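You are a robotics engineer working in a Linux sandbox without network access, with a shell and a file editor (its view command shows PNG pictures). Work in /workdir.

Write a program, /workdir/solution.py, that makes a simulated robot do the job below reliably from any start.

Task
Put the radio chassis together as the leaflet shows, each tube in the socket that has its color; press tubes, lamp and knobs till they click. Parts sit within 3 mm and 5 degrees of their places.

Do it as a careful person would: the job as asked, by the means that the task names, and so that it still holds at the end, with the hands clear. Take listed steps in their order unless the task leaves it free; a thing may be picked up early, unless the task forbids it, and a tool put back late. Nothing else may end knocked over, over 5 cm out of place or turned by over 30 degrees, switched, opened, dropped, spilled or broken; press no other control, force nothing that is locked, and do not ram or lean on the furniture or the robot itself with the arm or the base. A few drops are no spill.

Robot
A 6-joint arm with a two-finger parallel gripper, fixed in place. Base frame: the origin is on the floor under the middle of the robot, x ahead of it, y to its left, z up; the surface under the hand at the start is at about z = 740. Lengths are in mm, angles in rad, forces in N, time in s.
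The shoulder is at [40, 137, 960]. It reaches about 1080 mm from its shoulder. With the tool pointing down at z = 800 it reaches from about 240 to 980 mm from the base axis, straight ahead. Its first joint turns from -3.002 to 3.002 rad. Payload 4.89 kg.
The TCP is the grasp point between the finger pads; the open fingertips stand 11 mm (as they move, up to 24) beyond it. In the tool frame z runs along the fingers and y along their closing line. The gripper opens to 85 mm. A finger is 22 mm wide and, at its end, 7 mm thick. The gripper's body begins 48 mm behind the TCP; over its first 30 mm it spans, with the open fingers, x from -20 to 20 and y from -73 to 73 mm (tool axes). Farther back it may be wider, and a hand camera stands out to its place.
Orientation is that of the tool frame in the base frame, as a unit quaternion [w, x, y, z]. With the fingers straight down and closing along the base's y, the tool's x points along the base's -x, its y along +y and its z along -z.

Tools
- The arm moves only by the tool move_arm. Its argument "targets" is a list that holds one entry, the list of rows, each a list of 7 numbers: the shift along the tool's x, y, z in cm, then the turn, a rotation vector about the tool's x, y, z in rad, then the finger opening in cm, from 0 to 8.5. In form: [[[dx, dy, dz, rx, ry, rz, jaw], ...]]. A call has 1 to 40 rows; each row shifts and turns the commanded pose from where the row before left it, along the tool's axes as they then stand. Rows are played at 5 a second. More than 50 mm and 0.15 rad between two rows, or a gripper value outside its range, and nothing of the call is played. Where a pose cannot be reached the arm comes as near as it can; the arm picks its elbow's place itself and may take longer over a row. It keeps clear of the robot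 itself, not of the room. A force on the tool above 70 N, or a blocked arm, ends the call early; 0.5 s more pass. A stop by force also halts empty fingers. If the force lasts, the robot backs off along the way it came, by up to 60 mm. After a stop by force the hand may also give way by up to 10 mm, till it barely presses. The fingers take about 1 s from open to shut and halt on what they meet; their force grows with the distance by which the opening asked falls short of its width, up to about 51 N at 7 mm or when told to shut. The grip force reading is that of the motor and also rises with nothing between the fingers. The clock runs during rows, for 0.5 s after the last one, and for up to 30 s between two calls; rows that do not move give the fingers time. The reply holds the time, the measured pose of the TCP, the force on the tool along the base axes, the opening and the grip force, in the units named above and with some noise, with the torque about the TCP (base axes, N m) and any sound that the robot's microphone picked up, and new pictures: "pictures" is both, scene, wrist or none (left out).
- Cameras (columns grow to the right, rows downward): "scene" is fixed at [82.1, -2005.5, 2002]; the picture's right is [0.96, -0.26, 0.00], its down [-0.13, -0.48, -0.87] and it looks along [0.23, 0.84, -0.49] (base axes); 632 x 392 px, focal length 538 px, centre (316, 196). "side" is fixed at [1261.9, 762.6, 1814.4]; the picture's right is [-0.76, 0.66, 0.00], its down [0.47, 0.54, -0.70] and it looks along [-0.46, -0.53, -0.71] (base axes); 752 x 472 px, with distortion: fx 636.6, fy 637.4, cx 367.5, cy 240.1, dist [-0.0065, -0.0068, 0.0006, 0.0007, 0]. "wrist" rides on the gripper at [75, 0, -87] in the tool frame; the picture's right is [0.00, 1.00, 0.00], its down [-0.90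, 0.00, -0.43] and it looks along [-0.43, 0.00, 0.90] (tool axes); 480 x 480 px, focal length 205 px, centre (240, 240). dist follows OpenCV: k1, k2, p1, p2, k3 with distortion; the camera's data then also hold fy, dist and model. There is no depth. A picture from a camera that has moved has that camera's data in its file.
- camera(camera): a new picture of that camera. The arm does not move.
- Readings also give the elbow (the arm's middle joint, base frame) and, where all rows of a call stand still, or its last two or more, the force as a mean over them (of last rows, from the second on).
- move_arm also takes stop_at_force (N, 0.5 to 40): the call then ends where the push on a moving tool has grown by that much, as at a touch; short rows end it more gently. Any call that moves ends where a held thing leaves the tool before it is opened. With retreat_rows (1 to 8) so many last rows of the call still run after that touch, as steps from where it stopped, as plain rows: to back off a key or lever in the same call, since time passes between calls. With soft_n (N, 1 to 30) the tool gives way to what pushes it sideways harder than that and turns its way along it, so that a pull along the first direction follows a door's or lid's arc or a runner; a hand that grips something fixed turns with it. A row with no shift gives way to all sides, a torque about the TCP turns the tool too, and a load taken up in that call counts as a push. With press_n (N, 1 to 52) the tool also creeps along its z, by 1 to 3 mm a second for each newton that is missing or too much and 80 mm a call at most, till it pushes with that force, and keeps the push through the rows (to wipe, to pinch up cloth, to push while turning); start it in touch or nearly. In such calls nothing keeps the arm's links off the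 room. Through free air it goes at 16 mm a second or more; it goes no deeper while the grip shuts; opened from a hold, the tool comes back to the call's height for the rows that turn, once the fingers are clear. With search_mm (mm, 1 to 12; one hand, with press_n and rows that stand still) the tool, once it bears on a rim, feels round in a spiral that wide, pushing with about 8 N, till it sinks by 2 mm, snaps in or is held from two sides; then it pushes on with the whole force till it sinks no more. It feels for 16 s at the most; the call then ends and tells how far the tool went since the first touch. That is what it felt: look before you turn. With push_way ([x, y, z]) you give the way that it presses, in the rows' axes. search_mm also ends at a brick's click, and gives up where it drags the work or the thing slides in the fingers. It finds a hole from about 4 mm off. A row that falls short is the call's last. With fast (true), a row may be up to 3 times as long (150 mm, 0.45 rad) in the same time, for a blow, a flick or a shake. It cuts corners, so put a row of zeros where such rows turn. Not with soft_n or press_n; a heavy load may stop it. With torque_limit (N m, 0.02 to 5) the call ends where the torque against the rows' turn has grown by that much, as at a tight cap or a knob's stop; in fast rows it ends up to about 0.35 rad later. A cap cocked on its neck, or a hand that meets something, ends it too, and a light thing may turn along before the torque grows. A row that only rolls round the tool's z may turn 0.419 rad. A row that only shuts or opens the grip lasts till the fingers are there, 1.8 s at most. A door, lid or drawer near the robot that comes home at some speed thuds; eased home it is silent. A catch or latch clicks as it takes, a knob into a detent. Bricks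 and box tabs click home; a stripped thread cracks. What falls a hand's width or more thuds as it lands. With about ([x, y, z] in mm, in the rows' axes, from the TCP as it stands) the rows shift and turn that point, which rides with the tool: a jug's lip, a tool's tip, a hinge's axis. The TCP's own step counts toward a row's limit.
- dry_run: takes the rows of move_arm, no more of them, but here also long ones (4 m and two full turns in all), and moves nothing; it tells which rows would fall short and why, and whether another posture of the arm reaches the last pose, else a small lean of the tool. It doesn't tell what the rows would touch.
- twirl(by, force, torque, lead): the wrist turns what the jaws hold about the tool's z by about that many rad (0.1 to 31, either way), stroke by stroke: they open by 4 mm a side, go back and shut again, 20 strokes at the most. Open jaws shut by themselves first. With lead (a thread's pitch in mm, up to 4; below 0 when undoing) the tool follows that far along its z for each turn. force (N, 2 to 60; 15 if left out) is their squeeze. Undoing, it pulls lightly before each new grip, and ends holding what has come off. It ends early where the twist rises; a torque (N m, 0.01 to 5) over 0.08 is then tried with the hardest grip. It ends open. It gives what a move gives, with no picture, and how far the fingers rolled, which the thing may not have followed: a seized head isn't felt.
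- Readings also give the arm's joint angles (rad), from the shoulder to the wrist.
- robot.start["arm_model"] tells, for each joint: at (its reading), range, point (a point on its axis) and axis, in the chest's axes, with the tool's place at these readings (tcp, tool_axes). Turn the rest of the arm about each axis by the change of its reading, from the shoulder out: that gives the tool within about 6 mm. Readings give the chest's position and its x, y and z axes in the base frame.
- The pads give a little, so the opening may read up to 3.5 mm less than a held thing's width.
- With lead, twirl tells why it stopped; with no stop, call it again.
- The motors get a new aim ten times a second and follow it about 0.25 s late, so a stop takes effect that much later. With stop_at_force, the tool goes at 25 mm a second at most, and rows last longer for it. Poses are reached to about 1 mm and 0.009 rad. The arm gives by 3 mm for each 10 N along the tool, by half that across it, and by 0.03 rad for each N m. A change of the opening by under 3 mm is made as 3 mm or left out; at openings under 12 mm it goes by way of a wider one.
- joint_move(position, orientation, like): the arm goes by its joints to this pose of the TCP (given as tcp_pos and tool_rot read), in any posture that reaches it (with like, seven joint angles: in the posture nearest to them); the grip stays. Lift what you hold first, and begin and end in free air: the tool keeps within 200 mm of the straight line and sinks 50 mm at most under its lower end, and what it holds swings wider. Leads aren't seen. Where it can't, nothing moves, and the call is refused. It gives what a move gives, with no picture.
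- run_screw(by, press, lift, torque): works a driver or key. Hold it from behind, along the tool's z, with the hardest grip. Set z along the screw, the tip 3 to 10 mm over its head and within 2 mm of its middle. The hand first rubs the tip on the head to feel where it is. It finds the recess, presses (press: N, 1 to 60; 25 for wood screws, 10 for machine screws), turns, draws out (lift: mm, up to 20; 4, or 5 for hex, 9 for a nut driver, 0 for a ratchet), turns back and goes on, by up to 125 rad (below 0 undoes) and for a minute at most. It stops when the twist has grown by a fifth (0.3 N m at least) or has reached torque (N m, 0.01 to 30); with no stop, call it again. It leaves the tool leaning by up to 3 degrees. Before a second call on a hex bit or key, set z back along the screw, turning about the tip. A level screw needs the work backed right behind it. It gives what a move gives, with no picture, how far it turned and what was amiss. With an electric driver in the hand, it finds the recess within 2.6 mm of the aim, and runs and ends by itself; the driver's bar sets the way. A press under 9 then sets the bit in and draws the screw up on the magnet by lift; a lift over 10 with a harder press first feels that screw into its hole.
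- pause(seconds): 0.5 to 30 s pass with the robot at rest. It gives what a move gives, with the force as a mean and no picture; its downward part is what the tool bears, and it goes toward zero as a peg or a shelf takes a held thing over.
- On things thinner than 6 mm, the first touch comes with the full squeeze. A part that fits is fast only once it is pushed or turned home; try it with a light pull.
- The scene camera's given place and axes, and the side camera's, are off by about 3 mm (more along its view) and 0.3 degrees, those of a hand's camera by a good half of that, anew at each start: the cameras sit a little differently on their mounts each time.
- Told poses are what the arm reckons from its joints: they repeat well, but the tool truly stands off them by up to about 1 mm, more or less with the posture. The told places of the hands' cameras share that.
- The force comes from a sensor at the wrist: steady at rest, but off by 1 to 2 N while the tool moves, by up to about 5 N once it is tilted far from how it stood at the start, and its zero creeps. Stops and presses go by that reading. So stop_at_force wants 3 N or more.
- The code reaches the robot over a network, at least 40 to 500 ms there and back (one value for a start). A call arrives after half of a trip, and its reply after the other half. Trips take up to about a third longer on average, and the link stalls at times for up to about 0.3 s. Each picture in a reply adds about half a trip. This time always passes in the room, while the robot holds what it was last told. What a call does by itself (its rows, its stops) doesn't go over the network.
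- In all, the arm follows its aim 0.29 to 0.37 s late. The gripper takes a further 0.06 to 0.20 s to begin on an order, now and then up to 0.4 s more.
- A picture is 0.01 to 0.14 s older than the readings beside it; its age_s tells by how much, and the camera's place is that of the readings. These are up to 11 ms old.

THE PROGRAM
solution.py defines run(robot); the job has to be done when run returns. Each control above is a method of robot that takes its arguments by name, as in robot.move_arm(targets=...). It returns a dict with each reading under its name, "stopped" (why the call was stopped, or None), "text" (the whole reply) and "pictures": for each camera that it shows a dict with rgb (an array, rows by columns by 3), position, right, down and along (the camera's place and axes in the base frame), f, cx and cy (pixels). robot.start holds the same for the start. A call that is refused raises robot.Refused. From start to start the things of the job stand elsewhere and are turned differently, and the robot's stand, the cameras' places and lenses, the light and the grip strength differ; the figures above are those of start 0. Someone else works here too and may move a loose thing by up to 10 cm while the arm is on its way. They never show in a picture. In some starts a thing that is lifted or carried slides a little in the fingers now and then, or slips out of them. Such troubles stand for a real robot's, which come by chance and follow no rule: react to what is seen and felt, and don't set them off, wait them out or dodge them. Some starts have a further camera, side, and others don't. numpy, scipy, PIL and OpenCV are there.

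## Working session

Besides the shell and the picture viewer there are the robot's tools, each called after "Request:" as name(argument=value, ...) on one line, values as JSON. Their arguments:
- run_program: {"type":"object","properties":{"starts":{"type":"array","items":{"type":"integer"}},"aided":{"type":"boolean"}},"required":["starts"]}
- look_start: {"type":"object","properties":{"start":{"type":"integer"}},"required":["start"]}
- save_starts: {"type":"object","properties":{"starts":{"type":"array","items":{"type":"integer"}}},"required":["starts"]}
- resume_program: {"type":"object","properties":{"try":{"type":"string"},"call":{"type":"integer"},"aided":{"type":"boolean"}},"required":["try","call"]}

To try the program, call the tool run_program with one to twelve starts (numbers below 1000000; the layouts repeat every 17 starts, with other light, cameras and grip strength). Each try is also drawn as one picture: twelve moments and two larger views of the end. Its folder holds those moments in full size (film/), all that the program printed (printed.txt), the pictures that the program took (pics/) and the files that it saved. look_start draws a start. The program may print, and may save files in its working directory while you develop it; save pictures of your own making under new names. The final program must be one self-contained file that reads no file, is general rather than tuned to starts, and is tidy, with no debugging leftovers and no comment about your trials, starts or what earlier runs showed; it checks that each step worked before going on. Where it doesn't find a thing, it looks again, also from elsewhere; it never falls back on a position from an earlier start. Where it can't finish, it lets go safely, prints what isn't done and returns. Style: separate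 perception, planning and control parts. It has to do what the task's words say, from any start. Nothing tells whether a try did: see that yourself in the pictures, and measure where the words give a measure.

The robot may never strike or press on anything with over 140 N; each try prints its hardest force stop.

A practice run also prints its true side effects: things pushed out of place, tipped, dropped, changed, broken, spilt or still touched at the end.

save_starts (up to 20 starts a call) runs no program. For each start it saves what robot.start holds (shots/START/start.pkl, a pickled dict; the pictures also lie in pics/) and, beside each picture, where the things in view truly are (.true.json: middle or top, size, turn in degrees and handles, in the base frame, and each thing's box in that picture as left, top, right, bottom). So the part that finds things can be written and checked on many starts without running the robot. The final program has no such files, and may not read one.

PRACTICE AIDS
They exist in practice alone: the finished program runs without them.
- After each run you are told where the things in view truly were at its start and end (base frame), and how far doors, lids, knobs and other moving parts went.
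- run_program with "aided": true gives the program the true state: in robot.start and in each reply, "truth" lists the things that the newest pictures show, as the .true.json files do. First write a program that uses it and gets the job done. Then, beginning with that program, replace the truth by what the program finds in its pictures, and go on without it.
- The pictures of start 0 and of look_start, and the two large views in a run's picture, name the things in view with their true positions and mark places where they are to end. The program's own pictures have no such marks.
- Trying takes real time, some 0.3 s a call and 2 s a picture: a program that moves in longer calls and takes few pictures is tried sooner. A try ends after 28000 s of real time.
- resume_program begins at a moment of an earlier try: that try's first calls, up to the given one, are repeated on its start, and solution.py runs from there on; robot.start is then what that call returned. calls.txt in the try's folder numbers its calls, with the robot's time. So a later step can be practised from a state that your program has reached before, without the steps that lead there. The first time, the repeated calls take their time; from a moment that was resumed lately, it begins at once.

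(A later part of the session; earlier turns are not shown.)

```bash
cd /workdir && ls && wc -l src/* && cat build.py && cat src/a_geometry.py src/b_models.py
```

```text
build.py
dev
m0.png
m1.png
m2.png
pics
runs
shots
solution.py
src
src_014
start0
summ.py
v.png
v2.png
   287 src/a_geometry.py
   323 src/b_models.py
   604 src/c_perception.py
   335 src/d_planning.py
   423 src/e_control.py
    61 src/z_dev.py
  2033 total
"""build.py [final | drops[prob] | name,name,...]: joins src/ into solution.py"""
import glob,sys
final=sys.argv[1:]==['final']
parts=[open(f).read().strip('\n') for f in sorted(glob.glob('/workdir/src/[a-z]_*.py')) if not(final and 'z_dev' in f)]
text='\n\n\n'.join(parts)+'\n'
if final: text=''.join(l for l in text.splitlines(True) if not l.rstrip().endswith('# dev'))
elif sys.argv[1:] and sys.argv[1].startswith('drops'): text+=f'DROPS = {sys.argv[1][5:] or 1}\n'
elif sys.argv[1:]: text+=f'ONLY = {sys.argv[1].split(",")!r}\n'
compile(text,'solution.py','exec'); open('/workdir/solution.py','w').write(text); print(len(text.splitlines()),'lines')
"""Puts the radio chassis together as its leaflet shows.

The file has five sections: geometry, the models of the kit and the hand, perception, planning and
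control. Poses are 4 x 4 matrices in the base frame; lengths are in mm and angles in rad.
"""
from contextlib import suppress
from dataclasses import dataclass, field, replace
from functools import lru_cache
from itertools import cycle, product

import cv2
import numpy as np
from scipy import ndimage
from scipy.spatial import cKDTree
from scipy.spatial.transform import Rotation

# ======================================================================================
# Geometry
# ======================================================================================

UP = np.array([0.0, 0.0, 1.0])
X, Y, Z = np.eye(3)


def frame(rotation=np.eye(3), origin=(0.0, 0.0, 0.0)):
    """Poses from rotations and origins; leading axes are broadcast."""
    rotation, origin = np.asarray(rotation, float), np.asarray(origin, float)
    pose = np.zeros(np.broadcast_shapes(rotation.shape[:-2], origin.shape[:-1]) + (4, 4))
    pose[..., :3, :3], pose[..., :3, 3], pose[..., 3, 3] = rotation, origin, 1.0
    return pose


def shift(x=0.0, y=0.0, z=0.0):
    return frame(origin=np.stack(np.broadcast_arrays(x, y, z), -1))


def turn(vector):
    """Poses that turn by these rotation vectors."""
    vector = np.asarray(vector, float)
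    return frame(Rotation.from_rotvec(vector.reshape(-1, 3)).as_matrix().reshape(vector.shape + (3,)))


def about(axis, angle):
    return turn(np.multiply.outer(angle, axis))


def rotation_vector(pose):
    rotation = pose[..., :3, :3]
    return Rotation.from_matrix(rotation.reshape(-1, 3, 3)).as_rotvec().reshape(rotation.shape[:-1])


def inverse(pose):
    back = np.swapaxes(pose[..., :3, :3], -1, -2)
    return frame(back, -(back @ pose[..., :3, 3:])[..., 0])


def rotate(pose, vectors):
    return vectors @ np.swapaxes(pose[..., :3, :3], -1, -2)


def apply(pose, points):
    points = np.asarray(points, float)
    return rotate(pose, points) + (pose[..., :3, 3] if points.ndim == 1 else pose[..., None, :3, 3])


def moved(pose, offset):
    """The pose shifted along the base axes."""
    return frame(origin=offset) @ pose


def turned(pose, vector, pivot):
    """The pose turned by a rotation vector about a point, both in the base frame."""
    return frame(origin=pivot) @ turn(vector) @ frame(origin=-np.asarray(pivot)) @ pose


def length(vectors):
    return np.linalg.norm(vectors, axis=-1)


def unit(vectors):
    return vectors / np.maximum(length(vectors), 1e-9)[..., None]


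def dot(a, b):
    return (a * b).sum(-1)


def angle_between(a, b):
    return np.arctan2(length(np.cross(a, b)), dot(a, b))


def spread(low, high, step):
    """The middles of equal pieces of an interval, about a step long."""
    count = max(1, round((high - low) / step))
    return low + (np.arange(count) + 0.5) * (high - low) / count


def circle(radius, step):
    angles = spread(0, 2 * np.pi, min(step / max(radius, 1e-6), np.pi / 5))
    return np.stack([np.cos(angles), np.sin(angles), 0 * angles], 1)


def slab(start, step, low, high):
    """The range of t within 0..1 for which start + t * step lies between low and high on all axes."""
    step = np.where(np.abs(step) < 1e-9, 1e-9, step)
    first, second = (low - start) / step, (high - start) / step
    return (np.maximum(np.minimum(first, second).max(-1), 0.0),
            np.minimum(np.maximum(first, second).min(-1), 1.0))


class Box:
    """A box along the axes of its frame; `cavity` is a box that is cut out of it."""

    def __init__(self, low, high, colour, cavity=None, at=np.eye(4)):
        self.low, self.high = np.minimum(low, high).astype(float), np.maximum(low, high).astype(float)
        self.colour, self.cavity, self.at, self.back = colour, cavity, at, inverse(at)

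    def holds(self, points, margin=0.0):
        return np.all((points > self.low - margin) & (points < self.high + margin), -1)

    def blocks(self, start, step, skin):
        enter, leave = slab(start, step, self.low + skin, self.high - skin)
        hit = enter < leave
        if self.cavity:
            hit &= ~(self.cavity.holds(start + enter[:, None] * step, skin)
                     & self.cavity.holds(start + leave[:, None] * step, skin))
        return hit

    def hollowed(self, sample, step, sign):
        """Samples of this box less its cavity, together with those of the cavity's walls."""
        points, vectors = sample(self, step)
        if not self.cavity:
            return points, vectors
        walls = Box(np.maximum(self.low, self.cavity.low), np.minimum(self.high, self.cavity.high), None)
        inner, inner_vectors = sample(walls, step)
        keep, inner_keep = ~self.cavity.holds(points, -0.01), ~self.cavity.holds(inner, -0.01)
        return (np.vstack([points[keep], inner[inner_keep]]),
                np.vstack([vectors[keep], sign * inner_vectors[inner_keep]]))

    def lattice(self, step, fixed):
        """Points spread over the box, with the coordinates in `fixed` set to the values given."""
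        ranges = [[fixed[k]] if k in fixed else spread(self.low[k], self.high[k], step) for k in range(3)]
        return np.stack(np.meshgrid(*ranges), -1).reshape(-1, 3)

    def plain_faces(self, step):
        faces = [(self.lattice(step, {k: side[k]}), sign * np.eye(3)[k])
                 for k in range(3) for sign, side in ((-1, self.low), (1, self.high))]
        return np.vstack([p for p, _ in faces]), np.vstack([0 * p + n for p, n in faces])

    def plain_edges(self, step):
        steps = np.clip((self.high - self.low) / 3, 1.5, step)
        lines = [(self.lattice(steps[k], {(k + 1) % 3: a[(k + 1) % 3], (k + 2) % 3: b[(k + 2) % 3]}), np.eye(3)[k])
                 for k in range(3) for a, b in product((self.low, self.high), repeat=2)]
        return np.vstack([p for p, _ in lines]), np.vstack([0 * p + t for p, t in lines])

    def faces(self, step):
        return self.hollowed(Box.plain_faces, step, -1)

    def edges(self, step):
        return self.hollowed(Box.plain_edges, step, 1)

    def sections(self, step):
        return np.zeros((0, 8))

    def creases(self, step):
        return np.zeros((0, 4, 3))


class Cone:
    """A cone stump round the z axis of its frame.

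    `rims` tells which of its ends show as edges; `next_slope` is that of a cone that carries on
    smoothly from its upper end.
    """

    def __init__(self, heights, radii, colour, bore=0.0, at=np.eye(4), rims=(True, True), next_slope=None):
        self.heights, self.radii = np.array(heights, float), np.array(radii, float) * np.ones(2)
        self.colour, self.bore, self.at, self.back, self.rims = colour, bore, at, inverse(at), rims
        self.next_slope = next_slope
        self.slope = (self.radii[1] - self.radii[0]) / (self.heights[1] - self.heights[0])

    def radius(self, z):
        return self.radii[0] + self.slope * (z - self.heights[0])

    def blocks(self, start, step, skin):
        enter, leave = slab(start[:, 2:], step[:, 2:], self.heights[0] + skin / 4, self.heights[1] - skin / 4)
        radius, growth = self.radius(start[:, 2]) - skin, self.slope * step[:, 2]
        start, step = start[:, :2], step[:, :2]
        curvature = np.maximum(dot(step, step) - growth ** 2, 1e-9)
        nearest = np.clip((radius * growth - dot(start, step)) / curvature, enter, leave)
        t = np.stack([enter, nearest, leave])
        distance = length(start + t[..., None] * step)
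        hit = (enter < leave) & np.any(distance < radius + t * growth, 0)
        return hit & (distance.max(0) > self.bore + skin) if self.bore else hit

    def faces(self, step):
        rings = [(z, self.radius(z), 1, -self.slope) for z in spread(*self.heights, step / np.hypot(1, self.slope))]
        rings += [(z, self.bore, -1, 0) for z in spread(*self.heights, step) if self.bore]
        rings += [(z, r, 0, sign) for z, outer, sign in zip(self.heights, self.radii, (-1, 1))
                  for r in spread(self.bore, outer, step)]
        return (np.vstack([r * circle(r, step) + z * Z for z, r, _, _ in rings]),
                unit(np.vstack([out * circle(r, step) + up * Z for _, r, out, up in rings])))

    def edges(self, step):
        rings = [(z, r) for z, outer, shown in zip(self.heights, self.radii, self.rims) if shown
                 for r in (outer, self.bore) if r]
        none = [np.zeros((0, 3))]
        return (np.vstack(none + [r * circle(r, step) + z * Z for z, r in rings]),
                np.vstack(none + [np.cross(Z, circle(r, step)) for _, r in rings]))

    def sections(self, step):
        """Cuts across the axis as rows of middle, axis, radius and slope; they give the outline."""
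        heights = spread(*self.heights, step) if np.ptp(self.heights) > 2.2 else []
        rows = [[*apply(self.at, z * Z), *self.at[:3, 2], self.radius(z), self.slope] for z in heights]
        return np.reshape(rows, (-1, 8))

    def creases(self, step):
        """Points, tangents and both normals along a smooth upper end, which shows only as an outline."""
        if self.rims[1] or self.next_slope is None:
            return np.zeros((0, 4, 3))
        out = circle(self.radii[1], step)
        vectors = [rotate(self.at, v) for v in (np.cross(Z, out), out - self.slope * Z, out - self.next_slope * Z)]
        return np.stack([apply(self.at, self.radii[1] * out + self.heights[1] * Z), *vectors], 1)


def lathe(*profile):
    """Cones from a start (z, r) and further points (z, r, colour, whether an edge shows there)."""
    pairs = list(zip(profile, profile[1:]))
    slopes = [(b[1] - a[1]) / (b[0] - a[0]) for a, b in pairs[1:]] + [-1e6]
    return [Cone((a[0], b[0]), (a[1], b[1]), b[2], rims=(a is profile[0], b[3]), next_slope=slope)
            for (a, b), slope in zip(pairs, slopes)]


class Shape:
    """Solids that form one body, with points sampled on its faces and on its edges.

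    `rounding` is the radius of the edges, for a body that is a plain box.
    """

    def __init__(self, solids, step=4.0, rounding=0.0):
        self.solids, self.rounding = solids, rounding
        points, normals, colours = self.sample(lambda solid: solid.faces(step))
        free = ~self.blocks(points + 0.1 * normals, 0.01 * normals, 0.0)
        self.points, self.normals, self.colours = points[free], normals[free], colours[free]
        points, tangents, _ = self.sample(lambda solid: solid.edges(step))
        free = ~self.blocks(points, 0.01 * tangents, 0.3)
        self.edge_points, self.edge_tangents = points[free], tangents[free]
        self.sections = np.vstack([solid.sections(step) for solid in solids])
        self.creases = np.vstack([solid.creases(step) for solid in solids])
        self.cloud = np.vstack([self.points, self.edge_points])
        self.middle = (self.cloud.min(0) + self.cloud.max(0)) / 2
        self.radius = length(self.cloud - self.middle).max()

    def sample(self, method):
        samples = [(solid, *method(solid)) for solid in self.solids]
        return (np.vstack([apply(s.at, p) for s, p, _ in samples]),
                np.vstack([rotate(s.at, v) for s, _, v in samples]),
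                np.concatenate([np.full(len(p), s.colour) for s, p, _ in samples]))

    def blocks(self, start, step, skin=0.2):
        """Which of the segments from start to start + step pass deeper than `skin` through the body."""
        hit = np.zeros(len(start), bool)
        for solid in self.solids:
            hit |= solid.blocks(apply(solid.back, start), rotate(solid.back, step), skin)
        return hit

    def rounded_edges(self, eye):
        """The edge points, with those on the outline moved to where the rounding is grazed."""
        diagonal = unit(np.sign(self.edge_points - self.middle) * (1 - np.abs(self.edge_tangents)))
        grazed = unit(np.cross(self.edge_tangents, eye - self.edge_points))
        lean = dot(grazed, diagonal)[:, None]
        return self.edge_points + self.rounding * (np.abs(lean) > 0.7) * (np.sign(lean) * grazed - diagonal)

    def outline(self, eye):
        """Points and tangents of the edges and of the outline seen from `eye` (own frame)."""
        middle, axis, radius, slope = np.split(self.sections, [3, 6, 7], 1)
        along = dot(eye - middle, axis)[:, None]
        across = eye - middle - along * axis
        cosine = (radius + slope * along) / np.maximum(length(across), 1e-6)[:, None]
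        seen = np.abs(cosine[:, 0]) < 1
        sine = np.sqrt(np.maximum(1 - cosine ** 2, 0))
        sides = [cosine * unit(across) + sign * sine * np.cross(axis, unit(across)) for sign in (-1, 1)]
        creases = self.creases[dot(self.creases[:, 2:], eye - self.creases[:, :1]).prod(1) < 0]
        return (np.vstack([self.rounded_edges(eye), creases[:, 0]] + [(middle + radius * side)[seen] for side in sides]),
                np.vstack([self.edge_tangents, creases[:, 1]] + [unit(axis + slope * side)[seen] for side in sides]))


# ======================================================================================
# Models of the kit and of the hand
# ======================================================================================
# A part's frame has z up and x to the back as the part sits on the chassis, and its origin in the
# middle of its foot. The chassis has x to its back, y to its left and its origin on the table.

DECK, DIAL_BLOCK = 40.0, 18.0
SOCKETS = {'green': (4, -120), 'red': (4, 0), 'gold': (4, 120), 'black': (62, -16), 'white': (62, 120)}
CAPACITOR_RING, LAMP_RING = (62, 52), (-56, -10)
CAN_FRAMES = (4, -60), (4, 60)
SHAFTS = (-63, -114), (-63, -52), (-63, 26)
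SPEAKER_SLOTS = (-72.2, 100.05)
LEAFLET_SLOPE = np.pi / 3

# log(red / green), log(blue / green) and log(brightness) of the materials, less those of the table.
# SHADE is added to these on a face that gets only reflected light.
GREY, SHADE = np.array([0.11, 0.19]), np.array([0.02, -0.17, -0.55])
COLOURS = {
    'wood': (0.33, -0.15, 0.0), 'dark wood': (0.38, -0.13, -0.25), 'steel': (0.14, 0.01, -0.1),
< truncated lines 340-342 >
...-0.1, -0.7), 'green': (-0.45, -0.27, -0.65),
    'gold': (0.34, -0.66, -0.3), 'white': (0.11, 0.19, 0.35), 'black': (0.13, 0.15, -1.05),
    'blue': (-0.23, 0.69, -0.9), 'amber': (0.54, -0.72, -0.1), 'gasket': (0.15, 0.15, -0.05),
    'paper': (0.15, 0.21, -0.95), 'board': (0.37, -0.04, -0.3), 'ivory': (0.16, 0.0, 0.5),
    'scale': (0.42, -0.55, 0.05), 'hole': (0.2, 0.0, -0.8)}


def slots(x, y, z, height, colour):
    """The two upright channels that hold the speaker's panel."""
    return [Box((-6.3, s * 35.75, 0), (6.3, s * 44.95, height), colour, at=shift(x, y, z),
                cavity=Box((-3.4, 0, -5), (3.4, s * 41.8, height + 5), None)) for s in (-1, 1)]


def chassis_shape():
    def ring(place, radius, bore, height, colour):
        return Cone((0, height), radius, colour, bore, shift(*place, DECK))

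    solids = [Box((-88.8, -147.4, 0), (88.8, 151, DECK), 'steel'),
              Box((40.3, -137, DECK), (83.5, -72, DECK + 38.6), 'iron'),
              Box((47, -124, DECK + 38.6), (77, -85, DECK + 50), 'iron'),
              ring(CAPACITOR_RING, 14.5, 10.85, 11, 'blue'), ring(LAMP_RING, 8, 4.9, 7, 'brass')]
    solids += [ring(place, 17.5, 13.75, 10.2, colour) for colour, place in SOCKETS.items()]
    solids += [Box((-17.7, -17.7, 0), (17.7, 17.7, 8), 'bakelite', at=shift(*place, DECK),
                   cavity=Box((-14.87, -14.87, -5), (14.87, 14.87, 15), None)) for place in CAN_FRAMES]
    for place in SHAFTS:
        at = shift(*place, DECK)
        solids += [Cone((0, 31.2), 4.8, 'brass', at=at, rims=(True, False)), Cone((31.2, 33), 11, 'brass', at=at),
                   Cone((33, 49.2), 3, 'steel', at=at, rims=(True, False)),
                   Cone((49.2, 51), (3, 1.5), 'steel', at=at, rims=(False, False))]
    return Shape(solids + slots(*SPEAKER_SLOTS, DECK, 31.4, 'steel'))


def tube_tray_shape():
    solids = [Box((-100.5, -110, 0), (100.5, 110, 6), 'wood'), Box((-80, -14, 6), (-52, 14, 12.8), 'dark wood')]
    solids += [Box((x - 22, -100, 6), (x + 22, 100, 14), 'dark wood') for x in (9, 79)]
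    return Shape(solids + [Cone((13, 14.1), 14.4, 'dark wood', at=shift(x, y), rims=(False, True))
                           for x, y in product((9, 79), (-78, 0, 78))], 2.5)


def parts_tray_shape():
    return Shape([Box((-105, -115, 0), (105, 115, 6), 'wood')] + slots(62.5, 58, 6, 28, 'dark wood'), 2.5)


def leaflet_shape():
    """The lower part of the board that the leaflet is printed on."""
    return Shape([Box((3, -210.7, 0), (125, 210.7, 1.5), 'white', at=about(Y, -LEAFLET_SLOPE))], 8)


def tube_shape(colour, height, radius, belly, neck):
    rise = height - neck[0]
    return Shape(lathe((0, 11.7), (3.3, 12.5, 'bakelite', True), (7.2, 12.5, 'brass', True),
                       (21.2, 12.4, 'bakelite', True), (belly[0], radius, colour, False),
                       (belly[1], radius, colour, False), (*neck, colour, True),
                       *[(neck[0] + rise * np.sin(a), 12.2 * np.cos(a), 'getter', False) for a in (0.45, 0.9, 1.3)]))


def capacitor_shape():
    return Shape(lathe((0, 9.5), (1, 10.4, 'aluminium', False), (11.6, 10.4, 'aluminium', True), (61, 10.4, 'blue', True),
                       (63.5, 10.4, 'aluminium', False), (65.5, 9.2, 'aluminium', True)), 3)


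def lamp_shape():
    return Shape(lathe((0, 4.1), (10.8, 4.6, 'brass', True), (15.6, 6.8, 'amber', False),
                       (25, 6.8, 'amber', False), (29.5, 4.7, 'amber', True)), 2)


def shield_shape():
    return Shape([Cone((0, 1), 20.55, 'rim', 18.05, rims=(True, False)),
                  Cone((1, 57), 20.55, 'mirror', 18.05, rims=(False, False)),
                  Cone((57, 58), 20.55, 'rim', 18.05, rims=(False, True))])


def knob_shape(radius, cap):
    return Shape(lathe((0, radius), (15.2, radius, 'bakelite', False), (17, radius - 1.7, 'bakelite', False))
                 + [Cone((15.5, 17.6), cap, 'brass', rims=(False, True))], 3)


def can_shape():
    return Shape([Box((-13.3, -13.3, 0.6), (13.3, 13.3, 59.2), 'copper'),
                  Cone((58.5, 60.4), 3.8, 'hole', rims=(False, True))], 3.5, 2.2)


def speaker_shape():
    at, face = shift(z=37) @ about(Y, np.pi / 2), (True, False)
    return Shape([Box((-2.4, -40.75, 0), (2.4, 40.75, 84), 'board'), Cone((-2.6, -1), 33, 'gasket', 29, at, face),
                  Cone((-2.6, -1), 29, 'paper', 7.3, at, (False, False)), Cone((-2.6, -1), 7.3, 'gasket', 0, at, face),
                  Cone((2.4, 16.7), (31, 13.6), 'steel', at=at), Cone((16.7, 28.3), 12.2, 'iron', at=at)])


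def dial_shape():
    return Shape([Box((-25, -88, 0), (25, 88, 5), 'ivory'), Box((7, -83, 4), (21, 83, 5.2), 'scale')]
                 + [Cone((4, 5.2), 3.6, 'hole', at=shift(-5, y), rims=(False, True)) for y in (-70, -8, 70)])


def finger_reach(opening):
    """How far the fingertips stand beyond the TCP."""
    return np.sqrt(57.15 ** 2 - (opening / 2 - 4.9) ** 2) - 32.6


@lru_cache(None)
def hand_boxes(opening):
    """The gripper as boxes in the tool frame."""
    tip, inner = finger_reach(opening), opening / 2
    finger = [(11, inner, inner + 8, tip - 37.5, tip), (9, inner + 5, inner + 14, tip - 37.5, tip - 13),
              (19.5, inner + 1, inner + 15, tip - 66, tip - 38), (14, inner + 8, inner + 25, tip - 50, tip - 35),
              (14, inner + 8, inner + 32, -95, tip - 44)]
    boxes = [Box((-x, s * y0, z0), (x, s * y1, z1), None) for x, y0, y1, z0, z1 in finger for s in (-1, 1)]
    return boxes + [Box((-20, -max(inner + 8, 40), -100), (20, max(inner + 8, 40), -48), None),
                    Box((-38, -42, -145), (38, 42, -84), None)]


ATTACHMENTS = [Box((38, -17, -122), (100, 17, -78), None), Box((-59, -24, -119), (-38, 24, -79), None)]
DOWN = frame(np.diag([-1.0, 1.0, -1.0]))
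FULL_OPENING = 85


@dataclass(eq=False)
class Grasp:
    """A pose of the tool in a part's frame, the width that the fingers meet, and its drawbacks as a cost."""
    tool: np.ndarray
    width: float
    cost: float


def grasps(width, spots, leans, depths, offsets=(0,), cost=0.0):
    """Grasps that close along the y axes of `spots`, lean about them, and reach `depths` beyond them."""
    return [Grasp(spot @ about(Y, np.radians(lean)) @ DOWN @ shift(offset, 0, depth - finger_reach(width)), width,
                  cost + 0.1 * rank + (lean / (45 if lean > 0 else 38)) ** 2 + 0.5 * (1 - depth / max(depths)) + 0.06 * abs(offset))
            for (rank, spot), lean, depth, offset in product(enumerate(spots), leans, depths, offsets)]


def makeshift_grasps(thing):
    """Grasps from all round the thing's pinches, as far as the hand stays clear of the thing itself."""
    found = []
    for (width, spot), lean, depth, offset in product(thing.pinches, np.arange(24) * np.pi / 12, (2.5, 6), (0, 7, -7)):
        tool = spot @ about(Y, lean) @ shift(offset, 0, depth - finger_reach(width))
        points = apply(inverse(tool), thing.shape.points)
        if not any(box.holds(points).any() for box in hand_boxes(round(width) + (2 if width > 7 else 4))):
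            found.append(Grasp(tool, width, 0.04 * length(spot[:3, 3] - thing.shape.middle) + 4 / depth + 0.15 * abs(offset)))
    return found


@dataclass(eq=False)
class Thing:
    """Something on the table.

    `colour` is the material that marks it out, `rests` are the ways in which it can stand or lie,
    and `symmetry` tells in how many turns about its z axis it is the same (0 if it is round).
    `grasps` are fit for mounting it. `pinches` are all the places where two pads can hold it, each
    a width and a pose whose y axis is the closing line. `shunned` are poses of the tool that failed.
    """
    name: str
    shape: Shape
    colour: str
    rests: list
    symmetry: int = 1
    grasps: list = field(default_factory=list)
    pinches: list = field(default_factory=list)
    shunned: list = field(default_factory=list)
    pose: np.ndarray = None
    lost_at: np.ndarray = None
    failures: int = 0

    @property
    def middle(self):
        return apply(self.pose, self.shape.middle)

    def lose(self):
        """Forgets the pose, but not the place where the thing was last."""
        if self.pose is not None:
            self.lost_at, self.pose = self.middle, None

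    def spun_like(self, pose, model):
        """`pose`, turned about its own z axis as near to `model` as the thing's symmetry allows."""
        between = inverse(pose) @ model
        angle = np.arctan2(between[1, 0] - between[0, 1], between[0, 0] + between[1, 1])
        if self.symmetry:
            angle = round(angle * self.symmetry / (2 * np.pi)) * 2 * np.pi / self.symmetry
        return pose @ about(Z, angle)


@dataclass(eq=False)
class Seat:
    """Where a part belongs: its foot in the chassis frame, and how far it slides in from above.

    `nudges` are the offsets along the chassis with which it is tried in turn. They are for a part
    that would swing in the fingers if the hand felt round for the hole.
    """
    name: str
    place: tuple
    depth: float
    clicks: bool = False
    nudges: tuple = (0, 0, 0)
    part: Thing = None
    failures: int = 0


def tilts(*degrees):
    return list(about(Y, np.radians(degrees)))


LEANS = (0, 15, -15, 30, -30, 45, -45, 60, -60, 75, -75, 90, -90, 105, -105, 120, 135, 150)
CROSSWISE = (60, 75, -75, 90, -90, 105, -105, 120)
BOTH_WAYS = np.eye(4), about(Z, np.pi)
ALONG_X, ALONG_Z = about(Z, np.pi / 2), about(X, np.pi / 2)


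def pinches(width, x=(0,), y=(0,), z=(0,), closing=np.eye(4)):
    return [(width, shift(*place) @ closing) for place in product(x, y, z)]


def tube(colour, height, radius, belly, neck):
    return Thing(colour + ' tube', tube_shape(colour, height, radius, belly, neck), colour, tilts(0, 89), 0,
                 grasps(2 * radius, [shift(z=np.mean(belly))], LEANS, (4, 7, 11, 16), (0, 4, -4))
                 + grasps(25, [shift(z=12)], CROSSWISE, (4, 8), cost=4),
                 pinches(2 * radius, z=belly) + pinches(25, z=(3, 10, 18)) + pinches(24, z=[neck[0] + 2])
                 + pinches(height, z=[height / 2] if height < 80 else [], closing=ALONG_Z))


def capacitor():
    return Thing('capacitor', capacitor_shape(), 'blue', tilts(0, 90), 0,
                 grasps(21, [shift(z=50)], LEANS, (4, 7, 11, 14), (0, 4, -4))
                 + grasps(21, [shift(z=33), shift(z=16)], CROSSWISE, (4, 7), cost=1),
                 pinches(21, z=range(3, 64, 12)) + pinches(65.5, x=(0, 6), z=[32.75], closing=ALONG_Z))


def can():
    return Thing('coil can', can_shape(), 'copper', tilts(0, 90), 4,
                 grasps(28, [shift(z=44), shift(z=50)], LEANS, (4, 7, 11, 14))
                 + grasps(28, [shift(z=z) for z in (33, 22, 12)], CROSSWISE, (4, 9), cost=1),
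                 pinches(28, x=(-9, 0, 9), z=range(4, 60, 13)) + pinches(60, x=(-9, 0, 9), z=[30], closing=ALONG_Z))


def shield():
    return Thing('shield', shield_shape(), 'rim', tilts(0, 90, 12), 0,
                 grasps(40, [shift(z=47)], LEANS, (6, 12))
                 + grasps(40, [shift(z=29), shift(z=12)], CROSSWISE, (6,), cost=1),
                 pinches(40, z=range(3, 58, 13)) + pinches(58, x=[18], z=[29], closing=ALONG_Z)
                 + pinches(6.3, y=[17.4], z=(5, 53)))


def lamp():
    return Thing('lamp', lamp_shape(), 'amber', tilts(0, 90), 0,
                 grasps(13.6, [shift(z=20)], LEANS, (2, 3.5, 5, 7), (0, 5, -5, 8, -8))
                 + grasps(30, [shift(z=15) @ ALONG_Z @ way for way in BOTH_WAYS], (0,), (3, 4.5), (0, 4, -4, 8, -8), cost=5),
                 pinches(13.6, z=(16, 24)) + pinches(9, z=(2, 6)) + pinches(30, x=(0, 2), z=[15], closing=ALONG_Z))


def knob(name, radius, cap):
    return Thing(name, knob_shape(radius, cap), 'bakelite', tilts(0, 90, 20, 180), 0,
                 grasps(2 * radius, [shift(z=9)], LEANS, (2, 4, 6.5)),
                 pinches(2 * radius, z=(3, 8, 13)) + pinches(17.3, x=(0, radius - 5), z=[8.7], closing=ALONG_Z))


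def dial_plate():
    spots = [shift(y=y, z=2.5) @ ALONG_X @ way for y in (0, 15, -15, 30, -30) for way in BOTH_WAYS]
    return Thing('dial plate', dial_shape(), 'ivory', tilts(0), 1, grasps(50, spots, (0, 15, -15), (-0.6, 0.8, 4, 7)),
                 [(width, spot @ way) for way in (np.eye(4), about(X, np.pi)) for width, spot in
                  pinches(50, y=range(-80, 81, 20), z=[3], closing=ALONG_X)
                  + pinches(5, x=(-17, 17), y=range(-80, 81, 40), z=[2.5], closing=ALONG_Z)])


def speaker():
    corners = [shift(y=30 * side, z=75) @ about(X, -side * angle) @ ALONG_X @ way
               for angle, side, way in product((0.5, 0.8, 1.05, 1.3), (-1, 1), BOTH_WAYS)]
    magnet = shift(25.5, 0, 37)
    holds = (grasps(4.8, [shift(z=77) @ ALONG_X @ way for way in BOTH_WAYS], (0,), (6.5,))
             + grasps(4.8, corners, (0,), (6,), cost=3)
             + grasps(81.5, [shift(z=z) @ way for z in (56, 64, 48) for way in BOTH_WAYS],
                      (0, 30, -30, 50, -50, 60, -60, 70, -70, 80, -80, 105, -105), (6, 10), cost=1.5)
             + grasps(24.4, [magnet], (45, 60), (1,), cost=8)
             + grasps(24.4, [magnet @ BOTH_WAYS[1]], (-45, -60), (1,), cost=8))
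    spots = (pinches(4.8, y=(-33, 0, 33), z=(7, 77), closing=ALONG_X) + pinches(81.5, z=(10, 42, 74))
             + pinches(31, x=[12.9], z=[37], closing=ALONG_X)
             + [(24.4, magnet @ about(X, angle)) for angle in np.arange(6) * np.pi / 6])
    on_side = list(about(Y, np.pi / 2) @ about(Z, np.radians([42, -42])))
    return Thing('speaker', speaker_shape(), 'board', tilts(0, 44, 90, 127, -90) + on_side, 1, holds,
                 [(width, spot @ way) for way in (np.eye(4), about(X, np.pi)) for width, spot in spots])


def kit():
    """The loose parts, the easiest to tell first."""
    return [dial_plate(), speaker(), can(), can(), capacitor(),
            tube('red', 78, 14.5, (41.6, 56), (65.9, 11.6)), tube('green', 66.4, 13.2, (36, 43.5), (53.7, 12)),
            tube('gold', 78, 14.5, (41.6, 56), (65.9, 11.6)), tube('white', 86, 17.6, (44, 63), (74, 11.7)),
            tube('black', 90, 18.9, (46.5, 66.8), (78, 11.9)), lamp(), knob('large knob', 15.9, 8.15),
            knob('small knob', 12.4, 6.25), knob('small knob', 12.4, 6.25), shield(), shield()]


def leaflet_steps():
    """The leaflet's steps, each a list of the seats that it fills."""
    return [[Seat('capacitor', (*CAPACITOR_RING, DECK + 0.5), 10.5)]
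            + [Seat('coil can', (*place, DECK), 8) for place in CAN_FRAMES],
            [Seat(colour + ' tube', (*place, DECK + 2), 8.2, True) for colour, place in SOCKETS.items()],
            [Seat('shield', (*SOCKETS[colour], DECK), 80) for colour in ('red', 'gold')],
            [Seat('lamp', (*LAMP_RING, DECK + 1), 6, True),
             Seat('speaker', (*SPEAKER_SLOTS, DECK), 31.4, nudges=(0, 1.6, -1.6, 3.2, -3.2))],
            [Seat('dial plate', (-58, -44, DECK + 33), 18)],
            [Seat(name, (*place, DECK + 41.8), 9.3, True)
             for name, place in zip(('small knob', 'large knob', 'small knob'), SHAFTS)]]
```

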